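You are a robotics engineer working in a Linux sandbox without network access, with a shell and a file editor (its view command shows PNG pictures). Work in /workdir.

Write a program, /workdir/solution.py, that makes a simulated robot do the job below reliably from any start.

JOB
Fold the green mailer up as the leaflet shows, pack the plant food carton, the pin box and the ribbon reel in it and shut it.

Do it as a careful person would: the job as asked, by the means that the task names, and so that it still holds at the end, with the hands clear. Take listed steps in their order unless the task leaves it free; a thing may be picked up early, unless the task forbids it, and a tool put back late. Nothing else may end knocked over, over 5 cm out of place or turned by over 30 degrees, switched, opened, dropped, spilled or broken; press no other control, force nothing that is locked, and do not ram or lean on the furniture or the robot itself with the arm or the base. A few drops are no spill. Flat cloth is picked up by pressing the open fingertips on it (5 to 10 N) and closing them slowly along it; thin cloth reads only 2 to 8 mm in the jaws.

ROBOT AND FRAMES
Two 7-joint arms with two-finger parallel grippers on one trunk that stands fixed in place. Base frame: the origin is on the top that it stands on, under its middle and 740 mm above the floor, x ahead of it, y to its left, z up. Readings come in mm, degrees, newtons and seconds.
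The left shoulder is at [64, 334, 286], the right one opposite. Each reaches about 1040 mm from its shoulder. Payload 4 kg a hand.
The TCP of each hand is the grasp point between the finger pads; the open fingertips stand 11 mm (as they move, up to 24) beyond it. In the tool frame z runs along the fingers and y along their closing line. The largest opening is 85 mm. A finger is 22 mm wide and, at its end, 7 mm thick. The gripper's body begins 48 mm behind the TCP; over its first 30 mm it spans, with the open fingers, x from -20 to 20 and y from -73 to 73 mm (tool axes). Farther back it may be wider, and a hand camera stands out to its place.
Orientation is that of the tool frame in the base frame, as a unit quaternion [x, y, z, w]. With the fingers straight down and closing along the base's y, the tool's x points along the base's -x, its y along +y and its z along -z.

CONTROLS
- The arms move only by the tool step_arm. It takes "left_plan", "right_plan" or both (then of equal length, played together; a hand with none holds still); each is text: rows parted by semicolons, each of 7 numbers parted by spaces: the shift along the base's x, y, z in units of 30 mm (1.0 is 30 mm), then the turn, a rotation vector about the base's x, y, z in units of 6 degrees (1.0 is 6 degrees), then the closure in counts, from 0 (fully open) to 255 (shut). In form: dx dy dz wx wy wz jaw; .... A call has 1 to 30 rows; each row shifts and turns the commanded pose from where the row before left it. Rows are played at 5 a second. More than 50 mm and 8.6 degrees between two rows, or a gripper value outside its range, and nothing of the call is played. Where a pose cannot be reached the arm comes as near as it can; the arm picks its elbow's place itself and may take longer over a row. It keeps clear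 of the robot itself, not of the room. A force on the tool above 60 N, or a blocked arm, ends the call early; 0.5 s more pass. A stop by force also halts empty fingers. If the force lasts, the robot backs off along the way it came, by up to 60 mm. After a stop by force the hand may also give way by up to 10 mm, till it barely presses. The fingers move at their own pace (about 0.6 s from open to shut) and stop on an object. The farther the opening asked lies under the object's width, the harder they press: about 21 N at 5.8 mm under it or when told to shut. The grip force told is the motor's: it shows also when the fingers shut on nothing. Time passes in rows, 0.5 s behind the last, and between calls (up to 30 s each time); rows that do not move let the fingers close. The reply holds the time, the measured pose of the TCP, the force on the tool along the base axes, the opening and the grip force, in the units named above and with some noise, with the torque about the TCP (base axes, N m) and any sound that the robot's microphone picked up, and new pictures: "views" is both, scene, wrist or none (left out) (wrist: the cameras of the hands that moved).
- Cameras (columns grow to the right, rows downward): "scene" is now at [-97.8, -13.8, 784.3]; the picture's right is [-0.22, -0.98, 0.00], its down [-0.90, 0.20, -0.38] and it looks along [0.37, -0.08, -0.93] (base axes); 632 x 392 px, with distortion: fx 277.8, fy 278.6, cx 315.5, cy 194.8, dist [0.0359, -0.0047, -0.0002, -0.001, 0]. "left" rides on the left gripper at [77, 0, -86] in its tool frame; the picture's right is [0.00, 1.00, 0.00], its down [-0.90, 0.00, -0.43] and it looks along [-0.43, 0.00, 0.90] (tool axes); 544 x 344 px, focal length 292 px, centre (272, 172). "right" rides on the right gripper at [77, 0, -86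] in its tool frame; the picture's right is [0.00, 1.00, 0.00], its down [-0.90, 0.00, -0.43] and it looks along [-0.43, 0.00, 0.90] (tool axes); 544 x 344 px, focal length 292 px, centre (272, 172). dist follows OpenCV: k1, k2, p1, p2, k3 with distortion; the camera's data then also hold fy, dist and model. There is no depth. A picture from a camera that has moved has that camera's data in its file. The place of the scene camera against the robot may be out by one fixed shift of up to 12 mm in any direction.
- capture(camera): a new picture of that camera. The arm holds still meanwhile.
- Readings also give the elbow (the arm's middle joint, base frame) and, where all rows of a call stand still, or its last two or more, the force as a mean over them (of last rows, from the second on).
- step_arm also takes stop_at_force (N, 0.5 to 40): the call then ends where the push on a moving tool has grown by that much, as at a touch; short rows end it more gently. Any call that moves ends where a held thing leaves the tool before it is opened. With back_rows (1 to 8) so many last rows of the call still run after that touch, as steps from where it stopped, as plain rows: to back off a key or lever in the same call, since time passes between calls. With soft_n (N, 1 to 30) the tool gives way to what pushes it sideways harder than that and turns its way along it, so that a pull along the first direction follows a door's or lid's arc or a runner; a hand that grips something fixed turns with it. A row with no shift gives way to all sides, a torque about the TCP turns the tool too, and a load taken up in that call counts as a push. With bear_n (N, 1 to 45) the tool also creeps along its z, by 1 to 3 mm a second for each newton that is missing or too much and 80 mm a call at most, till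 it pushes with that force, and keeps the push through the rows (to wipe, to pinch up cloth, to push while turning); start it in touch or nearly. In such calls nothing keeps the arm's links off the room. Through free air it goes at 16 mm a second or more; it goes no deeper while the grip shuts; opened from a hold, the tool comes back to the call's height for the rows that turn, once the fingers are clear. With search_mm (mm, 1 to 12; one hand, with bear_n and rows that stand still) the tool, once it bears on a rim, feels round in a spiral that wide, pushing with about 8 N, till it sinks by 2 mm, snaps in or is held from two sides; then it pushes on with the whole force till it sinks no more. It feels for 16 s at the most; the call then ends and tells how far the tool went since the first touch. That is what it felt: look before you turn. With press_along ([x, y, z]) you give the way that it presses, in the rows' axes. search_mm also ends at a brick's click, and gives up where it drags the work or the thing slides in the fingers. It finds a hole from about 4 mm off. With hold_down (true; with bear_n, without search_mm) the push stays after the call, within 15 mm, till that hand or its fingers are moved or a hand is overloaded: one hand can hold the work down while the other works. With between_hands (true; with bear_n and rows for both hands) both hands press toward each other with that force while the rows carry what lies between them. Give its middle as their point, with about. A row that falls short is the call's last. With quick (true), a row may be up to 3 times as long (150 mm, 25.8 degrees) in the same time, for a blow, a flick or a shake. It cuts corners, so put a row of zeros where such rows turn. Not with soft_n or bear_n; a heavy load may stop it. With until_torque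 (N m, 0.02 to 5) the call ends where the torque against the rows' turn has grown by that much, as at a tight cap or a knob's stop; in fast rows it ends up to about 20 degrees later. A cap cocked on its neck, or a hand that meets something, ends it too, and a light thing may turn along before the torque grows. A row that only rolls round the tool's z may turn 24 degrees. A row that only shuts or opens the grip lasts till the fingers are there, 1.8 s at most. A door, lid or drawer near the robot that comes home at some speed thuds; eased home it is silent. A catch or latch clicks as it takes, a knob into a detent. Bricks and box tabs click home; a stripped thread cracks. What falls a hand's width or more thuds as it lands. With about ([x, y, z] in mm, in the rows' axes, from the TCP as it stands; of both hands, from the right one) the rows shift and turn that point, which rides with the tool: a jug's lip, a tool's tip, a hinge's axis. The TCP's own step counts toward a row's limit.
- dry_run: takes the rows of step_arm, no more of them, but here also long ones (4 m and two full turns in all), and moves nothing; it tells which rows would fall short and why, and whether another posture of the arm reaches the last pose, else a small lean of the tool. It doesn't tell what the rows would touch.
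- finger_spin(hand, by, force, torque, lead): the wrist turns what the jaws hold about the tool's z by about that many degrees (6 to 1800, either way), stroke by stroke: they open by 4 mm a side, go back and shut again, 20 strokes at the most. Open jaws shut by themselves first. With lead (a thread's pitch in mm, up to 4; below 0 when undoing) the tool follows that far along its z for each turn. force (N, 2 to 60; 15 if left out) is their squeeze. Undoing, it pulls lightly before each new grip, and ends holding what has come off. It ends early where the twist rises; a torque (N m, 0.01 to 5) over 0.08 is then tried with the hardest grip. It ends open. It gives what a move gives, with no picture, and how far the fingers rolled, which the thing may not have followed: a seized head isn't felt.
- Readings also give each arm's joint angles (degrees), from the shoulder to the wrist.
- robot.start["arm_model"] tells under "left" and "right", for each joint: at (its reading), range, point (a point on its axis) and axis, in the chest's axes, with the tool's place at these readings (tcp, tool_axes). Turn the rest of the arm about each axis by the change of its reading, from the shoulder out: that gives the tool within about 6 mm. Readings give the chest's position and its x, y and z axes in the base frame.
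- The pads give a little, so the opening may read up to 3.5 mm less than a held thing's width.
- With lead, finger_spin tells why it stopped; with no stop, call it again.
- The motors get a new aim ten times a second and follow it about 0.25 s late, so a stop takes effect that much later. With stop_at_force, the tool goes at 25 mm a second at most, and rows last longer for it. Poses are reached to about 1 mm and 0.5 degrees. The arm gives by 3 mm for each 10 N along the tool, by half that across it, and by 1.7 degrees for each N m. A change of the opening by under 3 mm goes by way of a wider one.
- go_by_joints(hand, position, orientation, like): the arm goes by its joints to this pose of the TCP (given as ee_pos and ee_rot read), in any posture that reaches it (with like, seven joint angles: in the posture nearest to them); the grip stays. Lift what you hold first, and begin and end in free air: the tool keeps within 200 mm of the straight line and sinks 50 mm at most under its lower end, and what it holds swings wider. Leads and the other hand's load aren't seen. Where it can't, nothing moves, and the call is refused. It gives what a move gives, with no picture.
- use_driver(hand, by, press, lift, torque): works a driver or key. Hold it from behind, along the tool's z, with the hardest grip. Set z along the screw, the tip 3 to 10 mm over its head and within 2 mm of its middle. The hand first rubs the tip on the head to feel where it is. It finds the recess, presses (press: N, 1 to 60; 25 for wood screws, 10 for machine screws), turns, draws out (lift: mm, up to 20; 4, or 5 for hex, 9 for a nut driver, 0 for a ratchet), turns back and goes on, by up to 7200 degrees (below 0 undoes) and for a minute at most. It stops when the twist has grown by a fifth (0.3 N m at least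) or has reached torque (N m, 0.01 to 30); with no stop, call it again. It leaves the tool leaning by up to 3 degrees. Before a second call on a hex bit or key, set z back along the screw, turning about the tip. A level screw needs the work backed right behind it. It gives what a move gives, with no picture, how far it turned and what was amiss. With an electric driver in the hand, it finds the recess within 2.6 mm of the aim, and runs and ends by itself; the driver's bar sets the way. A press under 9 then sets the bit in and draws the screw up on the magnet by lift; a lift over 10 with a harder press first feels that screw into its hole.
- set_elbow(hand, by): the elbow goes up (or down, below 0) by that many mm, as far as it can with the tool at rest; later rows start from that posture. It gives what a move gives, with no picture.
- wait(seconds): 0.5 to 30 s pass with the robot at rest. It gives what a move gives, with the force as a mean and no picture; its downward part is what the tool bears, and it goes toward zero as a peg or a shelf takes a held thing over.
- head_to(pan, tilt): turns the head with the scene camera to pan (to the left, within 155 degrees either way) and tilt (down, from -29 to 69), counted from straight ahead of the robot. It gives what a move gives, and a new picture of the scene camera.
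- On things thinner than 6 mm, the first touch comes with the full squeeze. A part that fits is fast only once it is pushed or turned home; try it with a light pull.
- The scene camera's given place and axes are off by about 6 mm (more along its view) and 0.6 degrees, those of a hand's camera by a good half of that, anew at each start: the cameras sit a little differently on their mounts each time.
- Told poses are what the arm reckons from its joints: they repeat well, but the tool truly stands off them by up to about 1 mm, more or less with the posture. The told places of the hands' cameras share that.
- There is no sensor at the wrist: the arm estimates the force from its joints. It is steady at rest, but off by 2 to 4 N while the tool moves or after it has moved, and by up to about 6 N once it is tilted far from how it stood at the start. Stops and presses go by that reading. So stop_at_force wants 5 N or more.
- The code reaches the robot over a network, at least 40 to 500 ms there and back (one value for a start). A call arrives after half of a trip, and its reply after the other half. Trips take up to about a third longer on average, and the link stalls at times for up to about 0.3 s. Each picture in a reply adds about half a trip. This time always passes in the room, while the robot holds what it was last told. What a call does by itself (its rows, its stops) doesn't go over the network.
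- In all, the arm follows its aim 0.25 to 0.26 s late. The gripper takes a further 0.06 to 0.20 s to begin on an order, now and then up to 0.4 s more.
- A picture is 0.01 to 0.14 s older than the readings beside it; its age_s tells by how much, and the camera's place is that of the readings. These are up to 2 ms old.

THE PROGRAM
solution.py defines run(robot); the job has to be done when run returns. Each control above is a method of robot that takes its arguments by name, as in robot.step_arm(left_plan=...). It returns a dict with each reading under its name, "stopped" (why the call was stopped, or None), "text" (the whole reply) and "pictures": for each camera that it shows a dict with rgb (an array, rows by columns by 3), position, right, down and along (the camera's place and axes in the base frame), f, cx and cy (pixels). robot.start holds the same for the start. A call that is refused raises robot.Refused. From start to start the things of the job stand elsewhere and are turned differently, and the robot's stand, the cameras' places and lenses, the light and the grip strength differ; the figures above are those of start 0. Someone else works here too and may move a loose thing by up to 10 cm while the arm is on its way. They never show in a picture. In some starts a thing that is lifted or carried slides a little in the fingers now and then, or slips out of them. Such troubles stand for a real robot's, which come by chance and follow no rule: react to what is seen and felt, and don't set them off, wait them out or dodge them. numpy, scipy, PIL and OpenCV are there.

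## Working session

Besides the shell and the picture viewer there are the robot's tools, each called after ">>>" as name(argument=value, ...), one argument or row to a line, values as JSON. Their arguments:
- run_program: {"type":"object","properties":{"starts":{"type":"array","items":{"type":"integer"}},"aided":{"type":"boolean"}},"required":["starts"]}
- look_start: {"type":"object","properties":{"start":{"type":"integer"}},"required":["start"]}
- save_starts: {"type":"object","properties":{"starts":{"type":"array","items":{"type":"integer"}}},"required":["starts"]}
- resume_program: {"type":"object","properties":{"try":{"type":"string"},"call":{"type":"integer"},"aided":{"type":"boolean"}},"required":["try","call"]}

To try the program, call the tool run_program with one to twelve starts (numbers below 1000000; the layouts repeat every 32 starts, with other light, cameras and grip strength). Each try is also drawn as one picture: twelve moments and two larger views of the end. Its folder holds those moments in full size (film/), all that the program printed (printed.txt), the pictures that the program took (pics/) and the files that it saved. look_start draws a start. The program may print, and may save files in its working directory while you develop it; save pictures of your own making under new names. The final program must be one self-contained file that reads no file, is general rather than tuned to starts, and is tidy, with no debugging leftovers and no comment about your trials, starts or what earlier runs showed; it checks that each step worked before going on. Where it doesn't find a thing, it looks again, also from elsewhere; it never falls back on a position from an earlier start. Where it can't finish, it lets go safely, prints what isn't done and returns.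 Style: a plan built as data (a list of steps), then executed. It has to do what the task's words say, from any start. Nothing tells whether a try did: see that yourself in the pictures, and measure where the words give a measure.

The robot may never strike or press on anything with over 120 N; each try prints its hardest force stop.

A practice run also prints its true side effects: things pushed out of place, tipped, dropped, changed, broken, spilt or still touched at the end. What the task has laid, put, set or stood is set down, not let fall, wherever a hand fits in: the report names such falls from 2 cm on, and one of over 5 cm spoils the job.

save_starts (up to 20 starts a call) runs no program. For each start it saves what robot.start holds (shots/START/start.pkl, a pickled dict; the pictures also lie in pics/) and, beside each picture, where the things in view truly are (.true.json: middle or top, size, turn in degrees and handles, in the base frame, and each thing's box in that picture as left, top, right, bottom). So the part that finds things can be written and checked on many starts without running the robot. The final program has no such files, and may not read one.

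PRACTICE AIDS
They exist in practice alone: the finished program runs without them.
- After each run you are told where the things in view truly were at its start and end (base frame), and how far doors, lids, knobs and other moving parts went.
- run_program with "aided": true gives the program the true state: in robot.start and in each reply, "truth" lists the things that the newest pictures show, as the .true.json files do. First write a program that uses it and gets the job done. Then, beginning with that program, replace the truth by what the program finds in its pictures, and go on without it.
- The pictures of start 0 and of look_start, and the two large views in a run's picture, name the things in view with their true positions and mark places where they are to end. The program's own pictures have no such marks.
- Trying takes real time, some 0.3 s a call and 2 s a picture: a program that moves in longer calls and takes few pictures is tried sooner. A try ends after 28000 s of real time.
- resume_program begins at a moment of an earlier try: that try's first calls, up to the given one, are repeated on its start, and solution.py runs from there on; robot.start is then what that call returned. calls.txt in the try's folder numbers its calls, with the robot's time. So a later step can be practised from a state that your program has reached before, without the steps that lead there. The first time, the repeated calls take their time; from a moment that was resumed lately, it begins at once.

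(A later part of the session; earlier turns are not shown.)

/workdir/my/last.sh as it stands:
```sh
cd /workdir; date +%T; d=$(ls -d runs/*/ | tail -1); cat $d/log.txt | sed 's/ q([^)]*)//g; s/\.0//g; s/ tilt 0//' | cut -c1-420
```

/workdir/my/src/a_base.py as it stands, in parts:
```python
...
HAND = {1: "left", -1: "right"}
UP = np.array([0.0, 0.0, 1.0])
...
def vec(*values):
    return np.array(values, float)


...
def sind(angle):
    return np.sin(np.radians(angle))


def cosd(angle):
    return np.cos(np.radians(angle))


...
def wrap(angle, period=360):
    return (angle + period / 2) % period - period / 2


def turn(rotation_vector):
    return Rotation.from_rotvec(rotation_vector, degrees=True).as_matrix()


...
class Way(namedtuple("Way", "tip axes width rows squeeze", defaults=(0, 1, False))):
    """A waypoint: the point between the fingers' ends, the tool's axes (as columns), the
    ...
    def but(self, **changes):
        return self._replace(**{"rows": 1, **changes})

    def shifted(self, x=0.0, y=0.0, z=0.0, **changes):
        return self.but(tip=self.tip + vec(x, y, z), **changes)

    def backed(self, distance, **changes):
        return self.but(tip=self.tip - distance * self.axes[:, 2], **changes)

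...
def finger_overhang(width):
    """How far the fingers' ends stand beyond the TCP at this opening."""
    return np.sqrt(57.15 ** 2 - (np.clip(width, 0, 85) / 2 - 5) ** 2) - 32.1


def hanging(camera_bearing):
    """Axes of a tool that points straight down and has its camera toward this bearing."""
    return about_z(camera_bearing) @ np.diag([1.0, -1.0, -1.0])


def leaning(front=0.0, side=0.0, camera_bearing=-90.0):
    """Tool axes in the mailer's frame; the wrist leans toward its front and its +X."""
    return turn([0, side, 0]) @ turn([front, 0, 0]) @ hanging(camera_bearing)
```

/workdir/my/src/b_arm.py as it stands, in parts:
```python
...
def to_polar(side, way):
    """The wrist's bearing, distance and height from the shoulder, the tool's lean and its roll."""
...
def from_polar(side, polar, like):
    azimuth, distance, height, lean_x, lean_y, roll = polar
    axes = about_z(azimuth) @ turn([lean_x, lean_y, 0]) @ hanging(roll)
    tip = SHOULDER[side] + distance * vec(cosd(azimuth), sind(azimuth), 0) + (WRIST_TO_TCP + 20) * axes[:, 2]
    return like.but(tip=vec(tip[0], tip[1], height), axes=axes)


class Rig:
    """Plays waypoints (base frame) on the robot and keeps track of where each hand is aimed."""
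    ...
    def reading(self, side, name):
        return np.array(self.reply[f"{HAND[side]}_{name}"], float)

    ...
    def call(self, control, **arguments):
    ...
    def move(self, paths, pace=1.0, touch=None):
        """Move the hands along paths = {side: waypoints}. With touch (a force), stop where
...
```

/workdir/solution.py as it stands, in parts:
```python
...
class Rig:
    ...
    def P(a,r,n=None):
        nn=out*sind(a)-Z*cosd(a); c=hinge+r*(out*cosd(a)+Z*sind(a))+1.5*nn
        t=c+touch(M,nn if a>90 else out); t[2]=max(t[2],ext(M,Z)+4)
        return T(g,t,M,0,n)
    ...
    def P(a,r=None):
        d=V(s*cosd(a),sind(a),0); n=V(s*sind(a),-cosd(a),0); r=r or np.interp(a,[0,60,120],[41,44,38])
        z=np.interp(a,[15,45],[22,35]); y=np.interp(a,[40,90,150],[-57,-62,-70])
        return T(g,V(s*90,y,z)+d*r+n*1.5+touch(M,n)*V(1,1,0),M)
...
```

```bash
cd /workdir && f(){ sed 's/ q([^)]*)//g; s/\.0//g; s/ e([^)]*)//g; s/ | ([lr] F[^)]*))//g; s/ t=[0-9]* |//' $1; }; f runs/027_start27/log.txt | sed -n 7,66p | cut -c1-130; f runs/037_start27/log.txt | cut -c1-170; f runs/038_start27/log.txt | cut -c1-170
```

```text
7 hold l (66,34,2) F(2,4,22) w62 >   
8 press l (67,34,2) F(2,5,35) w64 >   
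9 front feel r (-21,-136,-1) F(-3,-4,0) w0 >   
edge 68.9
10 front lift r (-22,-103,58) F(-3,-8,6) w0 >  FW=59  
11 fold r (-66,-23,33) F(-4,-8,14) w0 >  LFE=-14 FW=143 RFE=-14  
13 back r (-69,-87,93) F(-1,-1,1) w0 >  LFE=-10 RFE=-10 FW=85  
14 ear r (-128,-40,36) F(0,-1,-1) w0 >  LFE=44 FW=89  
15 ear r (-61,-45,36) F(0,0,1) w0 >  LFE=161 FW=70  
17 back r (-105,-31,36) F(0,-2,1) w0 >  LFE=92  
18 up r (-104,-31,111) F(0,-1,-1) w0 >   
19 inner feel r (-241,-2,3) F(-12,-4,0) w0 >   
edge 65.7
20 inner lift r (-198,-1,65) F(-6,-2,9) w0 >  LIW=63 LWT=6  
21 up r (-205,-1,103) F(-1,-1,0) w0 >  LIW=28 LWT=0  
22 bear feel r (-147,75,5) F(-13,-3,1) w0 >   
edge 50.7
23 bear lift r (-120,74,50) F(-7,-1,7) w0 >  LBE=60  
24 bear fold r (-60,76,21) F(-1,0,2) w0 >  LBE=158  
26 bear back r (-103,69,98) F(0,-1,0) w0 >  LBE=90  
28 up* l (67,33,111) F(1,2,0) w60 | r (-104,71,96) F(0,-2,0) w0 >   
29 see 
30 aside l (151,-140,131) F(-1,0,2) w0 >   
31 hold r (-66,32,3) F(-1,1,19) w62 >   
32 press r (-65,32,2) F(-3,2,31) w64 >   
33 press r (-66,32,2) F(-3,2,34) w64 >   
34 ear l (129,-38,35) F(-1,0,-1) w0 >  RFE=46 FW=89  
35 ear l (61,-44,36) F(-2,2,1) w0 >  RFE=160 FW=70  
37 back l (105,-29,36) F(-1,-1,1) w0 >  RFE=92  
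38 up l (105,-29,111) F(0,2,1) w0 >   
39 upright l (76,-67,47) F(-2,0,1) w0 >  FW=92  
40 back l (76,-90,102) F(-2,0,1) w0 >  FW=86  
41 inner feel l (241,1,3) F(10,-3,0) w0 >   
edge 66.2
42 inner lift l (198,1,66) F(3,1,6) w0 >  RIW=61 RWT=8  
43 up l (206,0,104) F(-1,2,0) w0 >  RIW=26 RWT=0  
44 bear feel l (147,77,5) F(8,-1,1) w0 >   
edge 51.2
45 bear lift l (120,77,50) F(3,0,5) w0 >  RBE=61  
46 bear fold l (61,78,20) F(-1,1,2) w0 >  RBE=158  
48 bear back l (104,71,98) F(-2,1,-1) w0 >  RBE=90  
50 up* l (104,71,96) F(-2,1,1) w0 | r (-66,33,110) F(0,-1,0) w60 >   
51 see 
52 aside r (-331,-170,149) F(-1,-1,0) w60 >   
53 pinch l (91,92,26) F(-1,1,1) w3 >  @=211,-9,2,92,0  
54 carry l (91,92,26) F(-2,0,0) w3 >  @=304,-141,2,90,0  
55 let go l (90,92,76) F(-1,1,1) w30 >   
56 hold r (-23,0,4) F(-1,1,19) w51 >   
57 press r (-23,0,4) F(-1,3,33) w53 >   
58 behind l (90,132,19) F(0,7,2) w0 >   
59 raise l (89,38,68) F(0,6,15) w0 >  @=306,-140,2,89,0 RBE=92 BW=92 L=-6  
60 see 
61 up r (-51,0,90) F(-1,0,0) w30 >   
62 take r (-91,28,9) F(-1,-2,1) w3 >   
63 off l (349,-20,132) F(-1,-1,1) w56 >  L=-1  
64 carry r (-90,27,10) F(-2,-1,3) w3 >  L=-9  
65 down r (-90,27,9) F(-3,1,32) w3 >   
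66 see  @=275,-44,2,57,0 RBE=87
67 under l (195,8,91) F(0,-1,-2) w56 >  RIW=55 RWT=11 ROW=30  
68 wall l (85,8,107) F(1,1,2) w56 >  RIW=57 RLW=-3 ROW=84 RBE=89  
58 see  @=304,-141,2,90,0 FW=86 RBE=90 LFE=92 LBE=90 RIW=26
59 behind l (91,131,19) F(-1,6,2) w0 >   
60 raise l (89,44,70) F(-2,3,12) w0 >  @=307,-140,2,89,0 RLW=-2 RBE=93 BW=87 L=-2  
61 see 
62 up r (-51,0,90) F(-1,1,0) w30 >   
63 take r (-90,25,5) F(1,0,8) w3 >  LIW=27  
64 off l (248,19,135) F(-1,-1,2) w0 >   
65 press r (-90,25,5) F(0,-2,22) w3 >   
66 press r (-90,25,5) F(0,-1,30) w3 >   
67 under l (95,8,83) F(-1,-1,3) w76 >  RWT=11 RIW=56 ROW=88 RBE=90  
68 over l (68,9,71) F(0,1,2) w60 >  RIW=74 RWT=15 ROW=90  
69 atop l (64,8,88) F(-1,0,2) w48 >  RWT=12 ROW=89  
70 break l (61,8,82) F(0,3,12) w48 >  RIW=76 RWT=15 ROW=90  
71 break l (59,8,74) F(0,1,9) w48 >  RWT=81 RIW=49  
72 off l (151,9,113) F(0,0,0) w58 >  RIW=41 RWT=42 ROW=50  
73 again l (69,8,69) F(1,1,2) w59 >  RWT=45 RIW=43 ROW=90  
74 over l (69,8,47) F(-2,0,2) w58 >  RIW=56 RWT=61 ROW=89  
75 down l (86,8,26) F(-5,1,8) w17 >  RIW=96 RWT=75  
76 pinch l (89,8,25) F(2,1,13) w9 >  RIW=106 ROW=90 RWT=74  
77 deeper l (89,8,20) F(-3,1,2) w10 >   
78 deeper l (89,8,14) F(-1,2,5) w10 >  RIW=104 RWT=76  
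79 deeper l (89,7,13) F(0,2,10) w10 >  RIW=98 RWT=81  {'heard': 'click, click'}
80 deeper l (89,7,13) F(1,2,15) w11 >   
81 deeper l (89,7,12) F(2,4,19) w11 >  RIW=97 RWT=83  
82 deeper l (89,6,12) F(5,5,25) w11 >  RIW=93 RWT=86  
83 pinch l (90,6,11) F(8,2,26) w10 >  RIW=90 RWT=90  
84 off l (84,8,91) F(-1,0,0) w61 >   
85 see  RFE=90
84 see  @=306,-140,2,89,0 RIW=90 ROW=90 LBE=90 RWT=90 RBE=90 LFE=91 BW=88 FW=86
85 see  LIW=27
86 off l (90,7,45) F(-3,-2,0) w30 >   
87 take wall l (90,-5,44) F(3,1,8) w10 >   
88 let ear r (-210,-5,105) F(-1,0,3) w0 >  @=306,-143,2,89,0 BW=84  
89 carry l (87,-7,44) F(-5,-1,6) w10 >  @=242,26,2,90,0  
90 see 
91 see 
92 under r (-96,8,82) F(-1,-2,2) w76 >  @=240,28,2,90,0 LWT=11 LIW=58 LOW=88  
93 over r (-69,8,70) F(-1,-2,3) w61 >  LIW=76 LWT=13  
94 atop r (-66,8,87) F(0,-1,1) w48 >  LWT=11  
95 break r (-63,8,82) F(-2,-1,16) w49 >  LWT=14 LOW=90  
97 break* l (91,-4,44) F(-4,0,6) w10 | r (-61,9,69) F(1,-1,4) w49 >  LIW=52 LWT=78 LOW=87 LFE=89  
98 off r (-152,8,112) F(0,-2,1) w58 >  LIW=42 LWT=44 LOW=48  
99 again r (-69,9,67) F(-2,-1,2) w59 >  LWT=47 LIW=45 LOW=88  
100 over r (-70,9,45) F(-2,-1,2) w57 >  LIW=57 LWT=64 LOW=84  
101 down r (-87,9,23) F(6,-1,10) w14 >  LIW=105 LOW=90 LWT=70  
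102 home r (-89,7,13) F(-2,0,32) w9 >  LIW=110  
103 off r (-90,9,44) F(0,-1,1) w30 >  LWT=76 LIW=103  
104 take wall r (-89,-4,43) F(0,0,10) w10 >   
105 see 
106 let wall l (173,-29,126) F(-1,0,1) w0 >  RWT=88  
107 see 
108 wing feel l (146,66,129) F(3,2,3) w0 >   
109 wing lift l (116,19,128) F(-2,-1,0) w0 >  RLW=12  
110 wing fold l (47,35,128) F(-1,0,1) w0 >   
111 wing fold l (39,60,128) F(-1,1,0) w0 >   
112 wing back l (130,-4,128) F(-1,1,2) w0 >   
113 see 
114 take wall l (90,-25,44) F(-1,4,9) w10 >  RIW=92  
115 let wall r (-171,-30,125) F(0,-1,1) w0 >   
116 wing feel r (-145,67,127) F(-7,-1,4) w0 >  LLW=3  
117 wing lift r (-117,19,127) F(-3,-1,2) w0 >  @=238,30,2,89,0 LLW=60  
118 wing fold r (-47,36,127) F(-2,-3,1) w0 >  LLW=138 L=-5  
119 wing fold r (-39,61,127) F(-1,-2,1) w0 >  LLW=168  
120 wing back r (-130,-3,127) F(0,-1,0) w0 >  LLW=95  
121 see 
```

```bash
cd /workdir/my/src && cat > e_moves.py <<'E'
# ---------------------------------------------------------------- hand movements
# Each function gives waypoints in the mailer's frame, or a list of strokes made of such
# waypoints, for the hand of side s. Card springs back, so flaps are bent well past square.

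Flap = namedtuple("Flap", "hinge out length axes")


def extent(axes, direction, width=0):
    """How far the fingers' ends stand out from their middle in a direction."""
    return 11 * abs(axes[:, 0] @ direction) + (6 + width / 2) * abs(axes[:, 1] @ direction)


def off_contact(axes, normal):
    """From where shut fingers touch a face with this normal to the middle of their ends."""
    return axes[:, :2] @ (vec(11, 6) * np.tanh(8 * normal @ axes[:, :2]))


def watching(s):
    return Way(vec(135 * s, -45, 215), leaning(6), 85)


def holding_down(x, y, lean, width):
    axes = leaning(lean)
    down = Way(vec(x, y, 3 + extent(axes, UP)), axes, width)
    return [down.shifted(z=107), down.shifted(z=12), down.shifted(z=-8, rows=4)]


def feeling_edge(flap):
    return [at_edge(flap, flap.length + 8, 100), at_edge(flap, flap.length + 8, 12),
            at_edge(flap, flap.length + 6, -2, 3), at_edge(flap, flap.length - 4, -2, 4)]


def lifting_edge(flap, radius, top):
    """Push on the flap's edge and take it up by friction."""
    return [at_edge(flap, radius * cosd(a), (radius + 2) * sind(a) - 2)
            for a in (0, 3, 7, 12, *np.linspace(18, top, 7))]


def at_edge(flap, distance, height, rows=1):
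    tip = flap.hinge + flap.out * (distance + extent(flap.axes, flap.out)) + UP * (height + extent(flap.axes, UP))
    return Way(tip, flap.axes, 0, rows)


def behind_flap(flap, angle, radius, rows=1):
    normal = flap.out * sind(angle) - UP * cosd(angle)
    tip = (flap.hinge + 1.5 * (UP + normal) + radius * (flap.out * cosd(angle) + UP * sind(angle))
           + off_contact(flap.axes, normal if angle > 90 else flap.out))
    tip[2] = max(tip[2], extent(flap.axes, UP) + 4)
    return Way(tip, flap.axes, 0, rows)


def bending_over(lifted, flap, angle, seconds):
    """Go round behind a lifted flap, push it over to the angle, hold it there and let it come back."""
    length, radius = flap.length, flap.length - 13
    there = [behind_flap(lifted, 65, length + 8), behind_flap(lifted, 45, length + 14),
             behind_flap(flap, 45, length + 14), behind_flap(flap, 9, length + 10), behind_flap(flap, 12, length - 6)]
    there += [behind_flap(flap, a, radius + np.interp(a, [20, 70, 100], [3, -6, 0])) for a in np.linspace(22, angle, 12)]
    back = [behind_flap(flap, a, radius) for a in np.linspace(angle, 0.6 * angle - 8, 5)[1:]]
    return [there, [behind_flap(flap, angle, radius, 5 * seconds)],
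            back + [behind_flap(flap, 0.6 * angle - 12, length + 25)]]


def front_wall_flap(s, x=22, lean=0):
    return Flap(vec(x * s, -56.5, 0), vec(0, -1, 0), 69, leaning(lean, lean * s))


def inner_wall_flap(s):
    return Flap(vec(169.2 * s, 0, 0), vec(s, 0, 0), 66, leaning(22))


def back_ear_flap(s, y=75, outward=0):
    return Flap(vec(90 * s, y, 0), vec(s, 0, 0), 50.5, leaning(30, outward * s))


def sweeping_front_ear(s, angle=158):
    axes = leaning(10)

    def at(a, rows=1):
        normal = vec(s * sind(a), -cosd(a), 0)
        hinge = vec(90 * s, np.interp(a, [40, 90, 150], [-57, -62, -70]), np.interp(a, [15, 45], [22, 35]))
        tip = hinge + np.interp(a, [0, 60, 120], [41, 44, 38]) * vec(s * cosd(a), sind(a), 0)
        return Way(tip + 1.5 * normal + off_contact(axes, normal) * vec(1, 1, 0), axes, 0, rows)

    before = Way(vec(131 * s, -122, 22), axes)
    return [[before.shifted(z=80), before] + [at(a) for a in np.linspace(-10, 45, 6)],
            [at(a) for a in np.linspace(55, angle, 10)] + [at(angle, 18)],
            [at(a) for a in np.linspace(angle, 80, 5)[1:]] + [at(80).shifted(z=75)]]


def righting_front_wall(s, further=0.0):
    def at(y, z, rows=1):
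        return Way(vec(75 * s, y, z), leaning(10), 0, rows)

    return [[at(-122, 100), at(-122, 44), at(-76, 46), at(-67 + further, 46, 3)], [at(-85, 50), at(-90, 100)]]


def taking_back_ear(s):
    pinch = Way(vec(91 * s, 92, 26), leaning(25))
    return [pinch.shifted(z=70, width=40), pinch.but(width=40), pinch.but(rows=4), pinch.but(rows=2)]


def raising_back_wall(s, angle=87):
    """The wall is pushed up by the rear edge of its folded ear."""
    def at(a, push, rows=1):
        axes = leaning(np.interp(a, [0, 60], [3, 18]))
        along, above = 65 - push, np.interp(a, [30, 80], [17, 25])
        contact = vec(90.5 * s, 56.5 + along * cosd(a) - above * sind(a), 1.5 + along * sind(a) + above * cosd(a))
        return Way(contact - 11 * axes[:, 0], axes, 0, rows)

    return [[at(0, -10).shifted(z=75), at(0, -10), at(0, 4, 3)], [at(a, 6) for a in np.linspace(5, angle, 18)]]


def taking_raised_ear(s):
    pinch = Way(vec(90 * s, 26, 4.5), leaning(17))
    return [pinch.shifted(0, -25, 85, width=30), pinch.shifted(z=5, width=30),
            pinch.shifted(z=4, width=10, rows=2), pinch.but(width=10, rows=2), pinch.but(rows=3)]


def astride_side(s, x, z, outward=0.0, width=0.0, lean=28.0, rows=1):
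    """The inner finger's end is at (x, z); the outer finger is outside the side wall."""
    inner = vec(s * x, 8, z + 11 * sind(lean))
    return Way(inner + vec(s * cosd(outward), 0, -sind(outward)) * width / 2, leaning(lean, s * outward), width, rows)


def raising_side(s):
    """Get under the inner wall, stand the outer wall up and break the crease along its top."""
    def under(wall, flap, width):
        crease = vec(93.2, 1.5) + 76 * vec(cosd(wall), sind(wall))
        along = vec(cosd(wall + flap), sind(wall + flap))
        x, z = crease + (48 * along if wall + flap > 65 else 66 * along - 18 * vec(cosd(65), sind(65)))
        return astride_side(s, x + 8, z - 6, 25, width, np.interp(wall, [30, 90], [18, 28]))

    def path(*stations):
        return [astride_side(s, *station) for station in stations]

    stages = ((0, 25, 0), (0, 33, 0), (0, 42, 0), (0, 50, 5), (5, 55, 15), (12, 60, 25), (20, 60, 35),
              (30, 60, 45), (42, 60, 58), (54, 60, 58), (66, 60, 62), (78, 60, 70), (88, 65, 76))
    return [path((246, 100, 25, 0, 18), (246, 9, 25, 0, 18)) + [under(*stage) for stage in stages],
            path((42, 80, 25, 74), (41, 78, 25, 60)),
            path((41, 80, 20, 66), (41, 82, 0, 60), (41, 82, 0, 47, 28, 2)),
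            path((40, 76, 0, 47), (38, 71, 0, 47)),
            path((36, 67, 0, 47), (34, 63, 0, 47), (34, 63, 0, 47, 28, 10)),
            path((40, 85, 0, 47), (70, 120, 0, 47), (125, 120, 25, 58))]


def rolling_side_in(s):
    """Roll the inner wall over the ears and down, till its tabs are at the slots."""
    def rolled(angle, radius):
        outward = np.interp(angle, [190, 225, 250], [25, 8, 0])
        x = 86.2 + radius * cosd(angle) + 1.5 * sind(angle)
        z = 71 + radius * sind(angle) - 1.5 * cosd(angle) - 5 * abs(sind(angle))
        return astride_side(s, x, z, outward, (96.5 - x) / cosd(outward))

    return [[astride_side(s, x, z, 25, 58) for x, z in ((125, 120), (113, 97), (95, 85), (73, 78), (42, 76))],
            [rolled(angle, 48) for angle in (183, 192, 205)],
            [rolled(angle, 50) for angle in (218, 230, 242, 252, 259, 265, 270)],
            [astride_side(s, 84.5, z, 0, 10.5, rows=rows) for z, rows in ((15, 2), (4, 3), (-3, 3))]
            + [astride_side(s, 89.7, -3, rows=4)],
            [astride_side(s, 89.7, 8, rows=2), astride_side(s, 74.7, 12, 0, 30, rows=3),
             astride_side(s, 74.7, 40, 0, 30), astride_side(s, 74.7, 95, 0, 30).shifted(y=-30)]]


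def seating_side(s, height=68):
    top = Way(vec(87.5 * s, -25, height), leaning(25))
    return [[top.shifted(z=35), top.shifted(z=16), top.but(rows=6)], [top.shifted(z=35)]]


def taking_side_wall(s, y):
    pinch = Way(vec(89.7 * s, y, 45), leaning(25))
    return [pinch.shifted(0, -20, 55, width=30), pinch.but(width=30), pinch.but(rows=4), pinch.shifted(z=-4, rows=2)]


def leaning_on_side_wall(s):
    """One finger of the open hand rests on the wall; the rest of the hand is clear of the lid."""
    rest = Way(vec(91 * s, 0, 66) + 40 * vec(s * cosd(28), 0, -sind(28)), leaning(10, 28 * s), 80)
    return [rest.shifted(z=44), rest.shifted(z=14), rest.but(rows=4)]


def sweeping_wing(s, lid_y=69.0, lift=True):
    """lid_y is where the lid stands at the height of the wing's tip."""
    def at(a, radius, rows=1):
        tip = vec(s * (82 + radius * cosd(a) + np.interp(a, [110, 150], [7, 0])),
                  lid_y - radius * sind(a) + np.interp(a, [40, 118, 175], [7, -8.5, -1]), 122)
        return Way(tip, leaning(35), 0, rows)

    if lift:
        start = [[at(0, 80), at(0, 63), at(0, 54, 3)], [at(a, 54) for a in (5, 10, 16, 23, 30, 40, 50, 60)]]
    else:
        start = [[at(0, 80), at(0, 46), at(30, 46), at(55, 48)]]
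    return start + [[at(70, 50), at(85, 46)] + [at(a, 44) for a in (100, 115, 130, 145)],
                    [at(160, 44), at(175, 44), at(175, 44, 15)],
                    [at(a, 44) for a in (150, 125, 100, 80)] + [at(60, 80)]]


def across(s, lean):
    """Axes of a hand whose jaws close along the mailer's Y."""
    return leaning(lean, 0, 90 + 90 * s)


def bending_tuck(s, hinge_y=63.7, lid=-7.0):
    """Pinch the upright tuck flap and bend it forward; lid is the lid's forward lean."""
    def at(lean, fold, width=0, height=37, rows=1):
        tip = (vec(25 * s, hinge_y, 70) + 109.6 * vec(0, -sind(lean), cosd(lean))
               + height * vec(0, -sind(lean + fold), cosd(lean + fold)))
        return Way(tip, across(s, lean + fold), width, rows)

    return [[at(lid, -lid, 60, 90), at(lid, -lid, 60), at(lid, -lid, rows=4)],
            [at(*angles) for angles in np.linspace((lid, -lid), (-25, 82), 8)] + [at(-25, 82, rows=8)],
            [at(-15, 62), at(-5, 42), at(-5, 42, 30, rows=3), at(-5, 42, 30, 90)]]


def on_lid(s, y, z, lean, width, rows=1):
    """The front finger's end is at (y, z)."""
    return Way(vec(10 * s, y, z) + width / 2 * vec(0, cosd(lean), sind(lean)), across(s, lean), width, rows)


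def shutting_lid(s):
    """The rear finger pushes the lid down while the front one steers the tuck behind the front wall."""
    strokes = (((30, 265, 10, 0), (100, 250, 10, 0), (100, 172, 10, 0)),
               ((70, 174, 8, 0), (35, 168, 4, 20)),
               ((5, 155, 0, 45), (-20, 140, 0, 55), (-45, 138, 0, 55), (-66, 136, 0, 55)),
               ((-63, 126, 6, 56), (-57, 116, 12, 56), (-51, 107, 18, 54), (-44, 99, 23, 52)),
               ((-46, 90, 27, 52), (-48, 80, 31, 52)),
               ((-49, 78, 20, 52), (-50, 77, 10, 52), (-50, 76, 0, 52)),
               ((-50, 71, 0, 52, 3),),
               ((-50, 100, 0, 52),))
    return [[on_lid(s, *station) for station in stroke] for stroke in strokes]


def pressing_lid(s):
    return [[on_lid(s, -40, z, 0, 0, rows) for z, rows in ((100, 3), (80, 1), (70.5, 3), (70.5, 12))],
            [on_lid(s, -40, 130, 0, 0)]]


def opened(way, width):
    """The same place of the hand with the jaws this far open."""
    return way.backed(finger_overhang(way.width) - finger_overhang(width), width=width, squeeze=False)


E
cd /workdir && cat > my/d1.py <<'E'
import pickle
def aside(s): return Way(vec(410,450*s,370),turn([0,18,0])@hanging(0),85)
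def run(robot):
    g=Rig(robot); P={}
    for s in HAND:
        a=to_polar(s,g.aim[s]); b=to_polar(s,aside(s)); r=-s*g.reading(s,'joint angles')[6]; a[5]=r+wrap(a[5]-r)
        P[s]=[]
        for t in np.linspace(0,1,21)[1:]:
            q=a+(b-a)*t; q[2]=a[2]+(b[2]-a[2])*min(1,4*t); P[s].append(from_polar(s,q,aside(s)))
    g.move(P,1.5)
    pics=dict(g.call('head_to',pan=0,tilt=69)['pictures'])
    for c in('left','right'):
        r=g.call('capture',camera=c); pics.update(r['pictures'])
    d=dict(g.reply); d['pictures']=pics; d['keys']=list(r)
    pickle.dump(d,open('survey.pkl','wb'))
E
cat my/src/a_base.py my/src/b_arm.py my/d1.py > solution.py
```

```text
(no output)
```

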